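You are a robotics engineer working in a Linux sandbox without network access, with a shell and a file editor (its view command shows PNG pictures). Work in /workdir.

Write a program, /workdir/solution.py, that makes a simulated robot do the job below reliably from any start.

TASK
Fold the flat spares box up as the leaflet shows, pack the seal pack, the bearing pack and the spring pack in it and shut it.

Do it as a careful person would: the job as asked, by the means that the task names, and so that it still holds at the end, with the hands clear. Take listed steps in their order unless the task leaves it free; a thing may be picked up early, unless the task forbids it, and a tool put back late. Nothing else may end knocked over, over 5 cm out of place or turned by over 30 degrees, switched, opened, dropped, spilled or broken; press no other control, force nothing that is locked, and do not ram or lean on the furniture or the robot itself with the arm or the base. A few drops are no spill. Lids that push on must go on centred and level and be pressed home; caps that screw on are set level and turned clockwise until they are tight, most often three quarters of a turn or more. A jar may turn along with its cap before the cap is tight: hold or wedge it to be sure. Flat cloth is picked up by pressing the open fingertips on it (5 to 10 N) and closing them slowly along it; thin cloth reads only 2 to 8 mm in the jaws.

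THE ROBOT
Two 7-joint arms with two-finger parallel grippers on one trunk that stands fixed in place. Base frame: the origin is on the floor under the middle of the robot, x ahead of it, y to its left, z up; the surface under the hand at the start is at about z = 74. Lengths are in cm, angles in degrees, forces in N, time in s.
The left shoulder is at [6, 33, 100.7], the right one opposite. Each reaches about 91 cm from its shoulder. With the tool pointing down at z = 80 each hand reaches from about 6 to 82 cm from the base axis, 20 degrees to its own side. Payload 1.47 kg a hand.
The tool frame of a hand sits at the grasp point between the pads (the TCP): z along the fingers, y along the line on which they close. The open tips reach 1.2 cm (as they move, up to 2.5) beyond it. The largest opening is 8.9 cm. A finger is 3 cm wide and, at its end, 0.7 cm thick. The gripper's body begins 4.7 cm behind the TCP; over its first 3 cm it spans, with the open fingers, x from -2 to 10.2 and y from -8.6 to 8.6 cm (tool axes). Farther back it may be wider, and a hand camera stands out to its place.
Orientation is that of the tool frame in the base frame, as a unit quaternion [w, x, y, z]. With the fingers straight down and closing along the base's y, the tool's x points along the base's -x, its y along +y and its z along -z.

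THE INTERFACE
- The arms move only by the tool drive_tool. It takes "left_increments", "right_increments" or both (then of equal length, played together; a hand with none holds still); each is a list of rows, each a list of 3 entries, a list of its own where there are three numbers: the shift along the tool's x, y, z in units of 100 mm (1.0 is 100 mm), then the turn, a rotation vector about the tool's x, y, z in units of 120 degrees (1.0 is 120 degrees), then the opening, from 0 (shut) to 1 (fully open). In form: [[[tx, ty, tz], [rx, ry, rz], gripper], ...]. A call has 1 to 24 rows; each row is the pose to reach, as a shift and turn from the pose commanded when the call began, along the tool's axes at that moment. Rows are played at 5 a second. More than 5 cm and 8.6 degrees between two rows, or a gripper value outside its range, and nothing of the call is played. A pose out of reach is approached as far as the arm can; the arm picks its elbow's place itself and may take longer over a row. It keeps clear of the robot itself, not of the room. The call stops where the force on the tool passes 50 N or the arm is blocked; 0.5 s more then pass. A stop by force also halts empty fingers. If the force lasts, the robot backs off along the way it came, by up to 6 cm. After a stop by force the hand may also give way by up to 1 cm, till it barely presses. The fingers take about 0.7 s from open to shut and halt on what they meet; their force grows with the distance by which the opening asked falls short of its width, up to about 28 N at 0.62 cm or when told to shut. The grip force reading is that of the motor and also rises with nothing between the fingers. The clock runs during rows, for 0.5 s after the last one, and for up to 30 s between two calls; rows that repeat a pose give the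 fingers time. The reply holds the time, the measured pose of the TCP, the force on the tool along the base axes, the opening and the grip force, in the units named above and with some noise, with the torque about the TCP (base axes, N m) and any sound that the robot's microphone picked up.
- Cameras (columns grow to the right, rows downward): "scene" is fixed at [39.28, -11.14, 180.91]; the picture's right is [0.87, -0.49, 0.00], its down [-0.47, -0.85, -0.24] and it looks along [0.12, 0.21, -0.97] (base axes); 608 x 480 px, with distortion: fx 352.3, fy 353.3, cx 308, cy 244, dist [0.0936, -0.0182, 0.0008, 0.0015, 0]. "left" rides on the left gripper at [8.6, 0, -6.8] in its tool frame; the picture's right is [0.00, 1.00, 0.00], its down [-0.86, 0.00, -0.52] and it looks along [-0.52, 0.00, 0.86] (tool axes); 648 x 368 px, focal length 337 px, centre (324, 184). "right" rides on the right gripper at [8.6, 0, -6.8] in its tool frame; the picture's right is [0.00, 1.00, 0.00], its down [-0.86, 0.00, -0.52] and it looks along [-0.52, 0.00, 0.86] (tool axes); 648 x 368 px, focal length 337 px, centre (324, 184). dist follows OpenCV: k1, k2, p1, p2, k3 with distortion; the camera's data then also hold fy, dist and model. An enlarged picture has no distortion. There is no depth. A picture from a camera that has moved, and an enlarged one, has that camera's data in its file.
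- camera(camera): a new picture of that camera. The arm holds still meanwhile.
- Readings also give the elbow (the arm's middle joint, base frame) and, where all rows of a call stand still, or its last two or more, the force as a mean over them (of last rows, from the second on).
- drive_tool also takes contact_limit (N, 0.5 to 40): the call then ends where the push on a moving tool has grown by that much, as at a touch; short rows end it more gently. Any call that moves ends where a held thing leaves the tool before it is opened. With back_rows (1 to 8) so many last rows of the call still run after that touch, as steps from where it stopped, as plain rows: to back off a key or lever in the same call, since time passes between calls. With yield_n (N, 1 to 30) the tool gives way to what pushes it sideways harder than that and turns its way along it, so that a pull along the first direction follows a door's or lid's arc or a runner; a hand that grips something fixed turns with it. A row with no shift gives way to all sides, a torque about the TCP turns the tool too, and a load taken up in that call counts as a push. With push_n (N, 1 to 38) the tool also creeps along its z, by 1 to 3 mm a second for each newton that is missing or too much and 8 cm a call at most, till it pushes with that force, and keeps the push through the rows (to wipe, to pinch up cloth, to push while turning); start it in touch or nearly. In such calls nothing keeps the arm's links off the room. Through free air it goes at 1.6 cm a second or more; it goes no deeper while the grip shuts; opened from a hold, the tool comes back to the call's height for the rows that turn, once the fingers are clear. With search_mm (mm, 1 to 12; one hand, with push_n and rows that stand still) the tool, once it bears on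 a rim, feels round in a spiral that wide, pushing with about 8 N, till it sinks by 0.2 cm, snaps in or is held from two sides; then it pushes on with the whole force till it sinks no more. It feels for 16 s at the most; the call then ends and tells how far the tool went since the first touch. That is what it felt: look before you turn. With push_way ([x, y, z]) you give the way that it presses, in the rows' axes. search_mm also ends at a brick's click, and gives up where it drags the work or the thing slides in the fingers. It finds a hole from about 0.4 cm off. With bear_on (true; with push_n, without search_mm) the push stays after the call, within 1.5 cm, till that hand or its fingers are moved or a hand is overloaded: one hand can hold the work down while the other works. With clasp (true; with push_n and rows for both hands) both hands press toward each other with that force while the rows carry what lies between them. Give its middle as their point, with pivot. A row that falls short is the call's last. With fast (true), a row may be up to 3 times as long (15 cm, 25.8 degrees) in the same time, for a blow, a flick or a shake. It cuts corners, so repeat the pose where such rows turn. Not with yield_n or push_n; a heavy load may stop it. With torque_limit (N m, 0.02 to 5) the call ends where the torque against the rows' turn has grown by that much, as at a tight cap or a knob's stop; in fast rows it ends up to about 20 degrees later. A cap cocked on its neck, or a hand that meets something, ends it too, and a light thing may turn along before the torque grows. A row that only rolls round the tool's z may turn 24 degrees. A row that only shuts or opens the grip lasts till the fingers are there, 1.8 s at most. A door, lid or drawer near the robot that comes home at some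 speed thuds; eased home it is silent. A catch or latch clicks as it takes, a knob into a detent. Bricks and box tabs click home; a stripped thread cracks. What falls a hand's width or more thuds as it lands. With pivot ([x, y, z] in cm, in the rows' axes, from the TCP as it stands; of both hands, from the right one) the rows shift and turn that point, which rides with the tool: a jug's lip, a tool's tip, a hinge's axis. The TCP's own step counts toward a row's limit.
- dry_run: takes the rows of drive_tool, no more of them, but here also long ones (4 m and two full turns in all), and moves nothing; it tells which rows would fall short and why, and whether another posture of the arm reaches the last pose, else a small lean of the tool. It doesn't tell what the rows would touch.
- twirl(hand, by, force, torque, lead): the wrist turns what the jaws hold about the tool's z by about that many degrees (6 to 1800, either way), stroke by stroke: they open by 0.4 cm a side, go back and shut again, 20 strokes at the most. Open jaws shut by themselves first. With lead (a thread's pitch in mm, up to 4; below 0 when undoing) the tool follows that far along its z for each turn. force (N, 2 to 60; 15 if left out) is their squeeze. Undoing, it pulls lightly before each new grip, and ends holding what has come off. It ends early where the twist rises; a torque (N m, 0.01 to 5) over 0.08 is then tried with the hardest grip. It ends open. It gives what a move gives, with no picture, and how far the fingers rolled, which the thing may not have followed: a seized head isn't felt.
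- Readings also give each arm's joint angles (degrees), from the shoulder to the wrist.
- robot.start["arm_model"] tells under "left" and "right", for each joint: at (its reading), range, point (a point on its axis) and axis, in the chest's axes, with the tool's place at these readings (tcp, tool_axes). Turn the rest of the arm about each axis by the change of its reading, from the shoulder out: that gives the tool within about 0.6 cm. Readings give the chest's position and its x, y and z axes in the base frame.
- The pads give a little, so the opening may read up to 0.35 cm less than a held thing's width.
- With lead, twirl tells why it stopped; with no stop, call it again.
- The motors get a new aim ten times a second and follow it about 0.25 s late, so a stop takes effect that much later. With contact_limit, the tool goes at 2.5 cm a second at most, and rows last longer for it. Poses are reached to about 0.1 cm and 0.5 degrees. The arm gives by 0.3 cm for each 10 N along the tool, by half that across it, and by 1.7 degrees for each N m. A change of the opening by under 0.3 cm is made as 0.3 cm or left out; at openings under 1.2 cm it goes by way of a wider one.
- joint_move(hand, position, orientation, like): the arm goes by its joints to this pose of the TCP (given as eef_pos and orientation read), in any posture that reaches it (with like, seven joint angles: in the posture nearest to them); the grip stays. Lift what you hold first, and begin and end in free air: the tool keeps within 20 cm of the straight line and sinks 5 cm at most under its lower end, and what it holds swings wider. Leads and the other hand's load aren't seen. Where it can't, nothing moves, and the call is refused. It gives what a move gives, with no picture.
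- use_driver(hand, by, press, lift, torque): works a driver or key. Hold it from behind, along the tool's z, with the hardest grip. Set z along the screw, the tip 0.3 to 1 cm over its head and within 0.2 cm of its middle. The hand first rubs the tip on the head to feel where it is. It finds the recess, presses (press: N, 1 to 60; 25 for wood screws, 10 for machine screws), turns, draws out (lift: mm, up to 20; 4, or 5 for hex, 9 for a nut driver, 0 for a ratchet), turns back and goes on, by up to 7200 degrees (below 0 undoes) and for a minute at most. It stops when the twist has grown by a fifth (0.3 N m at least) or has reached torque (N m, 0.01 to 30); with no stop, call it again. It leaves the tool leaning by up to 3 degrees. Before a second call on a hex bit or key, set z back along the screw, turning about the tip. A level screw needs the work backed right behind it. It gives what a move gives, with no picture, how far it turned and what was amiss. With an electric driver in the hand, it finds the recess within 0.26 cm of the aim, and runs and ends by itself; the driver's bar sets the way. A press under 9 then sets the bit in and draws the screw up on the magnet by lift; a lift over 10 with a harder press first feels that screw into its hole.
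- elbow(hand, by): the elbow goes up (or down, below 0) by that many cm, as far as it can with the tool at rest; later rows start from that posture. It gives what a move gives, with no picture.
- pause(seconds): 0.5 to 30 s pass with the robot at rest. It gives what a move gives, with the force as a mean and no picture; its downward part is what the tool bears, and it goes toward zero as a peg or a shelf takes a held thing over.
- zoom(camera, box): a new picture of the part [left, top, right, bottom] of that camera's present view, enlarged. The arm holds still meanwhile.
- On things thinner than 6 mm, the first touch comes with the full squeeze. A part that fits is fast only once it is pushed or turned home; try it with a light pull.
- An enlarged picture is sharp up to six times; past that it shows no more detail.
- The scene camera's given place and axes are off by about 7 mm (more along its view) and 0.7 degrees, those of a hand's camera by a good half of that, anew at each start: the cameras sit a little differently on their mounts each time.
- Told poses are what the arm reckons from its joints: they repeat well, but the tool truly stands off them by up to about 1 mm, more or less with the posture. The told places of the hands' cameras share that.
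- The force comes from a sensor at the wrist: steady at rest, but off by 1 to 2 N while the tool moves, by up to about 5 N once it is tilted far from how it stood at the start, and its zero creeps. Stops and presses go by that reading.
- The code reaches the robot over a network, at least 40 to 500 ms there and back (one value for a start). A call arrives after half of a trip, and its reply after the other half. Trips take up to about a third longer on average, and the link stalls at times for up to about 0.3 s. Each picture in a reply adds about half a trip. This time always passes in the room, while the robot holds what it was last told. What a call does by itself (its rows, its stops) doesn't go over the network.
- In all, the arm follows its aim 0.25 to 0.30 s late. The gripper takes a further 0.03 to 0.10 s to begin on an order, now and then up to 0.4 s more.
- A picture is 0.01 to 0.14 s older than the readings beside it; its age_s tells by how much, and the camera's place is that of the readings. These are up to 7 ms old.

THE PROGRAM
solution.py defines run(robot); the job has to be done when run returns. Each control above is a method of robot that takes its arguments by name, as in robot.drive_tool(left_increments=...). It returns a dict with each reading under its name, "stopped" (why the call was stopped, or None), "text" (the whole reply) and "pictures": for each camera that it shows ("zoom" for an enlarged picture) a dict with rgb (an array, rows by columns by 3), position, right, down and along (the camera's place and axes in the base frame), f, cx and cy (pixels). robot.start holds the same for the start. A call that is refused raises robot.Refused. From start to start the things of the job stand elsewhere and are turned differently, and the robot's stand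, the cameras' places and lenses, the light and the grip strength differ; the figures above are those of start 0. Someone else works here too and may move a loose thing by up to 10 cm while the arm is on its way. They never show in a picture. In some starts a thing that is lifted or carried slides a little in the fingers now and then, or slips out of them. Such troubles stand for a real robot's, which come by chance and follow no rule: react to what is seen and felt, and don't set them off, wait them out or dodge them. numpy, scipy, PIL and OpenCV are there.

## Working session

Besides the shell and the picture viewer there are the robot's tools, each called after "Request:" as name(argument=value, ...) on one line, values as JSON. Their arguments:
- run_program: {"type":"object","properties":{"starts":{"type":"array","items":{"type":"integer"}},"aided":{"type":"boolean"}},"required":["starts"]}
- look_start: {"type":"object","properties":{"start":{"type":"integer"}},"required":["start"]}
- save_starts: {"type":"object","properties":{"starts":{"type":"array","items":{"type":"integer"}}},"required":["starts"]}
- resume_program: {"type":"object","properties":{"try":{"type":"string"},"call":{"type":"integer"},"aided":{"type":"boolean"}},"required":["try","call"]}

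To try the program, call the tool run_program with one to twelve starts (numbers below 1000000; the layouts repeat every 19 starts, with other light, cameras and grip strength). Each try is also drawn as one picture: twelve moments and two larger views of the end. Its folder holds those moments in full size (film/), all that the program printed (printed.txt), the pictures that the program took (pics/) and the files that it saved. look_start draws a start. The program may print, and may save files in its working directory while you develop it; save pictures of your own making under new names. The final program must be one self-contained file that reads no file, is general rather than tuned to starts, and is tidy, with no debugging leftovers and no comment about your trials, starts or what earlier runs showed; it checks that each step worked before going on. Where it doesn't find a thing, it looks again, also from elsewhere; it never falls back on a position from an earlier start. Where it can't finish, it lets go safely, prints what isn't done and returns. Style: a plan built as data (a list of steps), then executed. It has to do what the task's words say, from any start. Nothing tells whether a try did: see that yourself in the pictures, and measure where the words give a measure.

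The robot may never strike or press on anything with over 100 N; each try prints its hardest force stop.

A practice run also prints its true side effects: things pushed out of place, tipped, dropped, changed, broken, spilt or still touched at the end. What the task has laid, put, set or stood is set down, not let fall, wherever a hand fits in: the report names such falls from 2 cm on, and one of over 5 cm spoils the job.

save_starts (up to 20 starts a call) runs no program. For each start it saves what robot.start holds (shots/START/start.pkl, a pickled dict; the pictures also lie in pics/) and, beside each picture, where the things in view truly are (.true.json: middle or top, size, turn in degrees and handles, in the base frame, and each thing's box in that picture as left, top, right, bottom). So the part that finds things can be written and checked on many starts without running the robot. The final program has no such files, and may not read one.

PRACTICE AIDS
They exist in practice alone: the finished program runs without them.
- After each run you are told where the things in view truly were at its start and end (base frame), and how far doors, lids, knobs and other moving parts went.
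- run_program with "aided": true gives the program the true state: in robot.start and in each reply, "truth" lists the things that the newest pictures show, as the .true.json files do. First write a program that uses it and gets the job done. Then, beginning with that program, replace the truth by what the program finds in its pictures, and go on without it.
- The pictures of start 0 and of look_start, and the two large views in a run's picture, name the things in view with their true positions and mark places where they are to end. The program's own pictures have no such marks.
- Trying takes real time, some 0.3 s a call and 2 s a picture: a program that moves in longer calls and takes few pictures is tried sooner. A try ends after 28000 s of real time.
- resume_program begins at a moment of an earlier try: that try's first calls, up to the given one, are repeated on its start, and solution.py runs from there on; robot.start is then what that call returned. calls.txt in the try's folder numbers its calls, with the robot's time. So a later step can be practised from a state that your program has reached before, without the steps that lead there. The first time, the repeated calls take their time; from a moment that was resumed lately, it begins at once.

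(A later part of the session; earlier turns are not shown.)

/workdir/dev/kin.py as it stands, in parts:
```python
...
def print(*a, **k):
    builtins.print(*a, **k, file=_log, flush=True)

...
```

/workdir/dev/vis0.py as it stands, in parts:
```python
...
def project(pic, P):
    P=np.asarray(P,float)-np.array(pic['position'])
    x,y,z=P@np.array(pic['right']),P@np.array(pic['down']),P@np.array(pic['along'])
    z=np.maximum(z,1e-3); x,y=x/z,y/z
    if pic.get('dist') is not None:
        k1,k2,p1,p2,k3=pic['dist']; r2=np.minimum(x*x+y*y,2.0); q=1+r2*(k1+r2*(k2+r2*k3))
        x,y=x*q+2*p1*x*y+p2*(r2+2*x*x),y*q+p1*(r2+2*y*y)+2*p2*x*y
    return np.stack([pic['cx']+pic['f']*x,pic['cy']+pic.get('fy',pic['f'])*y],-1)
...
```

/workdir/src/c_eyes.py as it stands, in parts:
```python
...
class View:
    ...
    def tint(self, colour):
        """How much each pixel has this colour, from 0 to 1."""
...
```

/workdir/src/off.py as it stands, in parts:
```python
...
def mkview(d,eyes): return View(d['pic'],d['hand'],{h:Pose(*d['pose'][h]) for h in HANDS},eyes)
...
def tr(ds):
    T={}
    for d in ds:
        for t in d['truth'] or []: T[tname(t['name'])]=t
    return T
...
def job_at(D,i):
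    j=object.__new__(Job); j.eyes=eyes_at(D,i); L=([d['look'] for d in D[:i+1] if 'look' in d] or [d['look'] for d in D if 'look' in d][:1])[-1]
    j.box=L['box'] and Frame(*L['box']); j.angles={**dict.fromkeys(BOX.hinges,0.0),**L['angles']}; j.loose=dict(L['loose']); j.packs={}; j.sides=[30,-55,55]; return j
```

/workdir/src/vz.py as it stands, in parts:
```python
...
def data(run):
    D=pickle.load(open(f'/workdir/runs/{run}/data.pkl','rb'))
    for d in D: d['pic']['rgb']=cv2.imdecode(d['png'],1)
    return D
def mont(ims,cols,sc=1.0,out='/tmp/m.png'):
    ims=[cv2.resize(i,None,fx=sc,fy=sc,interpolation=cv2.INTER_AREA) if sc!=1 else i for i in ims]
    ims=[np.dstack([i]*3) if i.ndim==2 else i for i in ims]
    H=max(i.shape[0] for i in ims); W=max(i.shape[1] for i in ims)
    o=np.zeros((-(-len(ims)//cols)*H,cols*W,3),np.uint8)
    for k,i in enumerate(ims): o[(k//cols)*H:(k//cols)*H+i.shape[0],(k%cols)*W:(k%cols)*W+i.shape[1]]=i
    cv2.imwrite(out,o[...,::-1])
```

Request:
run_program(starts=[19,34,23,25], aided=true)

```text
start 19: the program ran to its end; ended at 778 s after 372 calls; force stops 0; side effects: none; picture: runs/069_start19/film.png
truly, at the start (base frame, cm): flat spares box middle [56.6, 10.1, 74.1], turned -113.0 degrees; seal pack middle [52.6, 38.3, 74.9], turned -52.0 degrees; flat spares box inside top [56.8, 10.0, 74.3], turned -113.0 degrees; bearing pack middle [48.0, -8.1, 74.9], turned -16.0 degrees; spring pack middle [56.1, -22.4, 74.9], turned -174.0 degrees; flat spares box left front ear middle [53.4, 25.2, 74.1], turned to -0.0 degrees (shut 90.0, open 0.0); flat spares box wall top middle [46.0, 14.7, 74.1], turned to -0.0 degrees (shut 90.0, open 0.0); flat spares box inner wall middle [43.5, 15.8,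 74.1], turned to -0.0 degrees (shut 90.0, open 0.0); flat spares box front wall middle [48.5, 13.6, 74.1], turned to -0.0 degrees (shut 90.0, open 0.0); flat spares box left side middle [61.6, 21.7, 74.1], turned to 0.0 degrees (shut 90.0, open 0.0); flat spares box right front ear middle [43.4, 2.2, 74.1], turned to -0.0 degrees (shut 90.0, open 0.0); flat spares box left back ear middle [69.7, 18.2, 74.1], turned to 0.0 degrees (shut 90.0, open 0.0); flat spares box right side middle [51.6, -1.4, 74.1], turned to 0.0 degrees (shut 90.0, open 0.0); flat spares box back wall middle [64.7, 6.6, 74.1], turned to -0.0 degrees (shut 90.0, open 0.0); flat spares box right back ear middle [59.7, -4.9, 74.1], turned to 0.0 degrees (shut 90.0, open 0.0); flat spares box left lid wing middle [77.2, 13.7, 74.1], turned to 0.0 degrees (shut 90.0, open 0.0)
truly, at the end (base frame, cm): flat spares box middle [53.7, -6.1, 74.1], turned 90.0 degrees; seal pack middle [52.6, 38.3, 74.9], turned -52.0 degrees; flat spares box inside top [53.5, -6.1, 74.3], turned 90.0 degrees; bearing pack middle [71.4, -28.4, 74.9], turned -17.0 degrees; spring pack middle [64.4, -35.8, 74.9], turned -175.0 degrees; flat spares box right lid wing middle [41.0, 3.3, 83.0], turned to 94.2 degrees (shut 90.0, open 0.0); flat spares box left lid wing middle [41.1, -15.8, 83.0], turned to 92.8 degrees (shut 90.0, open 0.0); flat spares box lid flap middle [36.9, -6.3, 88.3], turned to 56.4 degrees (shut 90.0, open 0.0); flat spares box lid middle [39.8, -6.2, 81.7], turned to 16.7 degrees (shut 90.0, open 0.0); flat spares box right side middle [53.6, 4.0, 76.6], turned to 90.0 degrees (shut 90.0, open 0.0); flat spares box right back ear middle [47.8, 1.3, 76.5], turned to 95.8 degrees (shut 90.0,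 open 0.0); flat spares box left side middle [53.7, -16.3, 76.6], turned to 90.8 degrees (shut 90.0, open 0.0); flat spares box left back ear middle [47.8, -13.6, 76.5], turned to 93.7 degrees (shut 90.0, open 0.0); flat spares box wall top middle [59.8, -6.1, 79.0], turned to 80.6 degrees (shut 90.0, open 0.0); flat spares box back wall middle [45.3, -6.2, 75.6], turned to 36.3 degrees (shut 90.0, open 0.0); flat spares box inner wall middle [59.4, -6.1, 76.7], turned to 98.4 degrees (shut 90.0, open 0.0)
truly, parts that move: flat spares box left front ear turns from 90 (shut) to 0 (open) degrees: -0 at the start, -27 to 150.8 on the way, 89.6 at the end; flat spares box wall top turns from 90 (shut) to 0 (open) degrees: -0 at the start, -0 to 97.4 on the way, 80.6 at the end; flat spares box inner wall turns from 90 (shut) to 0 (open) degrees: -0 at the start, -0 to 109.1 on the way, 98.4 at the end; flat spares box front wall turns from 90 (shut) to 0 (open) degrees: -0 at the start, -0 to 90.9 on the way, 89.5 at the end; flat spares box left side turns from 90 (shut) to 0 (open) degrees: 0 at the start, 0 to 145.7 on the way, 90.8 at the end; flat spares box right front ear turns from 90 (shut) to 0 (open) degrees: -0 at the start, -27.9 to 154.7 on the way, 89.6 at the end; flat spares box left back ear turns from 90 (shut) to 0 (open) degrees: 0 at the start, -26.9 to 158.7 on the way, 93.7 at the end; flat spares box right side turns from 90 (shut) to 0 (open) degrees: 0 at the start, 0 to 146.7 on the way, 90 at the end

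start 34: the program ran to its end; ended at 837 s after 415 calls; force stops 0; side effects: none; picture: runs/069_start34/film.png
truly, at the start (base frame, cm): flat spares box middle [59.7, -4.9, 74.1], turned -143.0 degrees; seal pack middle [58.6, 27.8, 74.9], turned -174.0 degrees; flat spares box inside top [59.8, -5.0, 74.3], turned -143.0 degrees; bearing pack middle [55.4, -25.3, 74.9], turned 97.0 degrees; spring pack middle [46.9, -30.5, 74.9], turned -14.0 degrees; flat spares box right back ear middle [54.9, -19.4, 74.1], turned to 0.0 degrees (shut 90.0, open 0.0); flat spares box right lid wing middle [60.9, -25.7, 74.1], turned to 0.0 degrees (shut 90.0, open 0.0); flat spares box right side middle [49.6, -12.4, 74.1], turned to 0.0 degrees (shut 90.0, open 0.0); flat spares box right front ear middle [44.2, -5.2, 74.1], turned to -0.0 degrees (shut 90.0, open 0.0); flat spares box back wall middle [65.0, -12.0, 74.1], turned to -0.0 degrees (shut 90.0, open 0.0); flat spares box lid middle [69.9, -18.6, 74.1], turned to -0.0 degrees (shut 90.0, open 0.0); flat spares box inner wall middle [51.1, 6.5, 74.1], turned to -0.0 degrees (shut 90.0, open 0.0); flat spares box wall top middle [52.7, 4.4, 74.1], turned to -0.0 degrees (shut 90.0, open 0.0); flat spares box lid flap middle [74.6, -24.9, 74.1], turned to 0.0 degrees (shut 90.0, open 0.0); flat spares box front wall middle [54.4, 2.2, 74.1], turned to -0.0 degrees (shut 90.0, open 0.0); flat spares box left front ear middle [64.3, 9.8, 74.1], turned to -0.0 degrees (shut 90.0, open 0.0)
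truly, at the end (base frame, cm): flat spares box inside top [53.1, -6.2, 74.3], turned 90.0 degrees; flat spares box left lid wing middle [52.7, -16.0, 77.1], turned to 88.0 degrees (shut 90.0, open 0.0); flat spares box right lid wing middle [52.8, 3.4, 77.1], turned to 91.5 degrees (shut 90.0, open 0.0); flat spares box left side middle [53.2, -16.4, 76.6], turned to 91.0 degrees (shut 90.0, open 0.0); flat spares box right side middle [53.3, 3.9, 76.6], turned to 90.2 degrees (shut 90.0, open 0.0); flat spares box lid middle [52.5, -6.2, 78.9], turned to 93.5 degrees (shut 90.0, open 0.0); flat spares box wall top middle [59.3, -6.3, 79.0], turned to 81.0 degrees (shut 90.0, open 0.0); flat spares box back wall middle [46.7, -6.2, 76.6], turned to 87.4 degrees (shut 90.0, open 0.0); flat spares box lid flap middle [58.5, -6.3, 76.8], turned to 86.2 degrees (shut 90.0, open 0.0); flat spares box inner wall middle [59.0, -6.3, 76.7], turned to 98.1 degrees (shut 90.0, open 0.0); flat spares box front wall middle [59.7, -6.3, 76.6], turned to 89.5 degrees (shut 90.0, open 0.0)
truly, parts that move: flat spares box right back ear turns from 90 (shut) to 0 (open) degrees: 0 at the start, -43.9 to 161.2 on the way, 89.4 at the end; flat spares box right lid wing turns from 90 (shut) to 0 (open) degrees: 0 at the start, -0.4 to 155.7 on the way, 91.5 at the end; flat spares box right side turns from 90 (shut) to 0 (open) degrees: 0 at the start, 0 to 150.4 on the way, 90.2 at the end; flat spares box right front ear turns from 90 (shut) to 0 (open) degrees: -0 at the start, -43.9 to 151.8 on the way, 89.6 at the end; flat spares box back wall turns from 90 (shut) to 0 (open) degrees: -0 at the start, -0.5 to 90.7 on the way, 87.4 at the end; flat spares box lid turns from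 90 (shut) to 0 (open) degrees: -0 at the start, -0.1 to 93.5 on the way, 93.5 at the end; flat spares box inner wall turns from 90 (shut) to 0 (open) degrees: -0 at the start, -0 to 108.8 on the way, 98.1 at the end; flat spares box wall top turns from 90 (shut) to 0 (open) degrees: -0 at the start, -0 to 97.5 on the way, 81 at the end

start 23: the program ran to its end; ended at 235 s after 180 calls; force stops 0; side effects: none; picture: runs/069_start23/film.png
truly, at the start (base frame, cm): flat spares box middle [53.5, -15.4, 74.1], turned -92.0 degrees; seal pack middle [47.8, 11.4, 74.9], turned -27.0 degrees; flat spares box inside top [53.7, -15.4, 74.3], turned -92.0 degrees; bearing pack middle [60.9, -40.7, 74.9], turned 86.0 degrees; spring pack middle [77.0, -44.8, 74.9], turned 82.0 degrees; flat spares box right front ear middle [44.2, -27.7, 74.1], turned to -0.0 degrees (shut 90.0, open 0.0); flat spares box right side middle [53.2, -28.0, 74.1], turned to 0.0 degrees (shut 90.0, open 0.0); flat spares box left front ear middle [44.9, -2.6, 74.1], turned to -0.0 degrees (shut 90.0, open 0.0); flat spares box right back ear middle [61.9, -28.2, 74.1], turned to 0.0 degrees (shut 90.0, open 0.0); flat spares box left side middle [53.9, -2.9, 74.1], turned to 0.0 degrees (shut 90.0, open 0.0); flat spares box front wall middle [44.7, -15.1, 74.1], turned to -0.0 degrees (shut 90.0, open 0.0); flat spares box wall top middle [42.0, -15.1, 74.1], turned to -0.0 degrees (shut 90.0, open 0.0); flat spares box inner wall middle [39.3, -15.0, 74.1], turned to -0.0 degrees (shut 90.0, open 0.0); flat spares box right lid wing middle [70.6, -27.4, 74.1], turned to 0.0 degrees (shut 90.0, open 0.0); flat spares box back wall middle [62.4, -15.7, 74.1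], turned to -0.0 degrees (shut 90.0, open 0.0); flat spares box left back ear middle [62.7, -3.1, 74.1], turned to 0.0 degrees (shut 90.0, open 0.0)
truly, at the end (base frame, cm): flat spares box middle [53.5, -15.4, 74.1], turned -92.0 degrees; seal pack middle [47.3, 19.3, 74.9], turned -27.0 degrees; flat spares box inside top [53.7, -15.4, 74.3], turned -92.0 degrees; spring pack middle [71.0, -44.1, 74.9], turned 82.0 degrees; flat spares box left back ear middle [62.7, -3.1, 74.1], turned to 0.0 degrees (shut 90.0, open 0.0); flat spares box left side middle [53.9, -2.9, 74.1], turned to 0.0 degrees (shut 90.0, open 0.0); flat spares box right back ear middle [61.9, -28.2, 74.1], turned to 0.0 degrees (shut 90.0, open 0.0); flat spares box right side middle [53.2, -28.0, 74.1], turned to 0.0 degrees (shut 90.0, open 0.0); flat spares box right lid wing middle [70.6, -27.4, 74.1], turned to 0.0 degrees (shut 90.0, open 0.0); flat spares box left lid wing middle [71.3, -4.5, 74.1], turned to 0.0 degrees (shut 90.0, open 0.0); flat spares box left front ear middle [44.9, -2.6, 74.1], turned to -0.0 degrees (shut 90.0, open 0.0); flat spares box back wall middle [62.4, -15.7, 74.1], turned to -0.0 degrees (shut 90.0, open 0.0); flat spares box right front ear middle [44.2, -27.7, 74.1], turned to -0.0 degrees (shut 90.0, open 0.0); flat spares box lid middle [70.7, -15.9, 74.1], turned to -0.0 degrees (shut 90.0, open 0.0); flat spares box front wall middle [44.7, -15.1, 74.1], turned to -0.0 degrees (shut 90.0, open 0.0); flat spares box wall top middle [42.0, -15.1, 74.1], turned to -0.0 degrees (shut 90.0, open 0.0)
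truly, parts that move: flat spares box right front ear turns from 90 (shut) to 0 (open) degrees: -0 at the start, -0 to -0 on the way, -0 at the end; flat spares box right side turns from 90 (shut) to 0 (open) degrees: 0 at the start, 0 to 0 on the way, 0 at the end; flat spares box left front ear turns from 90 (shut) to 0 (open) degrees: -0 at the start, -0 to -0 on the way, -0 at the end; flat spares box right back ear turns from 90 (shut) to 0 (open) degrees: 0 at the start, 0 to 0 on the way, 0 at the end; flat spares box left side turns from 90 (shut) to 0 (open) degrees: 0 at the start, 0 to 0 on the way, 0 at the end; flat spares box front wall turns from 90 (shut) to 0 (open) degrees: -0 at the start, -0 to -0 on the way, -0 at the end; flat spares box wall top turns from 90 (shut) to 0 (open) degrees: -0 at the start, -0 to -0 on the way, -0 at the end; flat spares box inner wall turns from 90 (shut) to 0 (open) degrees: -0 at the start, -0 to -0 on the way, -0 at the end

start 25: the program ran to its end; ended at 953 s after 430 calls; force stops 0; side effects: none; picture: runs/069_start25/film.png
truly, at the start (base frame, cm): flat spares box middle [57.3, 12.4, 74.1], turned 155.0 degrees; seal pack middle [48.6, 34.0, 74.9], turned -121.0 degrees; flat spares box inside top [57.3, 12.2, 74.3], turned 155.0 degrees; bearing pack middle [63.1, -29.8, 74.9], turned -178.0 degrees; spring pack middle [54.1, -24.4, 74.9], turned 94.0 degrees; flat spares box right side middle [45.9, 17.7, 74.1], turned to 0.0 degrees (shut 90.0, open 0.0); flat spares box right front ear middle [49.8, 25.8, 74.1], turned to -0.0 degrees (shut 90.0, open 0.0); flat spares box front wall middle [61.1, 20.4, 74.1], turned to -0.0 degrees (shut 90.0, open 0.0); flat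 spares box right back ear middle [42.3, 9.7, 74.1], turned to 0.0 degrees (shut 90.0, open 0.0); flat spares box wall top middle [62.2, 22.8, 74.1], turned to -0.0 degrees (shut 90.0, open 0.0); flat spares box inner wall middle [63.4, 25.3, 74.1], turned to -0.0 degrees (shut 90.0, open 0.0); flat spares box back wall middle [53.6, 4.4, 74.1], turned to -0.0 degrees (shut 90.0, open 0.0); flat spares box right lid wing middle [39.6, 1.5, 74.1], turned to 0.0 degrees (shut 90.0, open 0.0); flat spares box lid middle [50.1, -3.1, 74.1], turned to -0.0 degrees (shut 90.0, open 0.0); flat spares box left side middle [68.7, 7.1, 74.1], turned to 0.0 degrees (shut 90.0, open 0.0); flat spares box left front ear middle [72.5, 15.2, 74.1], turned to -0.0 degrees (shut 90.0, open 0.0)
truly, at the end (base frame, cm): flat spares box middle [65.1, -5.9, 74.1], turned 90.0 degrees; seal pack middle [64.7, -0.1, 75.2], turned -90.0 degrees; flat spares box inside top [64.9, -5.9, 74.3], turned 90.0 degrees; bearing pack middle [64.6, -5.6, 75.2], turned 90.0 degrees; spring pack middle [64.9, -11.9, 75.2], turned 89.0 degrees; flat spares box lid flap middle [54.6, -5.8, 90.7], turned to 37.8 degrees (shut 90.0, open 0.0); flat spares box left lid wing middle [56.0, -15.7, 83.7], turned to 84.7 degrees (shut 90.0, open 0.0); flat spares box right lid wing middle [56.1, 4.0, 83.7], turned to 86.5 degrees (shut 90.0, open 0.0); flat spares box lid middle [54.3, -5.8, 83.2], turned to 41.5 degrees (shut 90.0, open 0.0); flat spares box left back ear middle [59.2, -13.3, 76.6], turned to 93.4 degrees (shut 90.0, open 0.0); flat spares box right back ear middle [59.4, 1.7, 76.6], turned to 96.5 degrees (shut 90.0, open 0.0); flat spares box left side middle [65.0, -16.1, 76.6], turned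 to 89.2 degrees (shut 90.0, open 0.0); flat spares box right side middle [65.2, 4.3, 76.6], turned to 88.8 degrees (shut 90.0, open 0.0); flat spares box back wall middle [56.9, -5.8, 75.7], turned to 41.1 degrees (shut 90.0, open 0.0); flat spares box wall top middle [71.2, -5.9, 79.0], turned to 80.9 degrees (shut 90.0, open 0.0); flat spares box inner wall middle [70.8, -5.9, 76.7], turned to 98.1 degrees (shut 90.0, open 0.0)
truly, parts that move: flat spares box right side turns from 90 (shut) to 0 (open) degrees: 0 at the start, 0 to 149.2 on the way, 88.8 at the end; flat spares box right front ear turns from 90 (shut) to 0 (open) degrees: -0 at the start, -38.9 to 153.3 on the way, 89.6 at the end; flat spares box front wall turns from 90 (shut) to 0 (open) degrees: -0 at the start, -0 to 90.9 on the way, 89.5 at the end; flat spares box right back ear turns from 90 (shut) to 0 (open) degrees: 0 at the start, -38.9 to 162.2 on the way, 96.5 at the end; flat spares box wall top turns from 90 (shut) to 0 (open) degrees: -0 at the start, -0 to 97 on the way, 80.9 at the end; flat spares box inner wall turns from 90 (shut) to 0 (open) degrees: -0 at the start, -0 to 108.8 on the way, 98.1 at the end; flat spares box back wall turns from 90 (shut) to 0 (open) degrees: -0 at the start, -0.5 to 90.8 on the way, 41.1 at the end; flat spares box right lid wing turns from 90 (shut) to 0 (open) degrees: 0 at the start, 0 to 154.9 on the way, 86.5 at the end
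```

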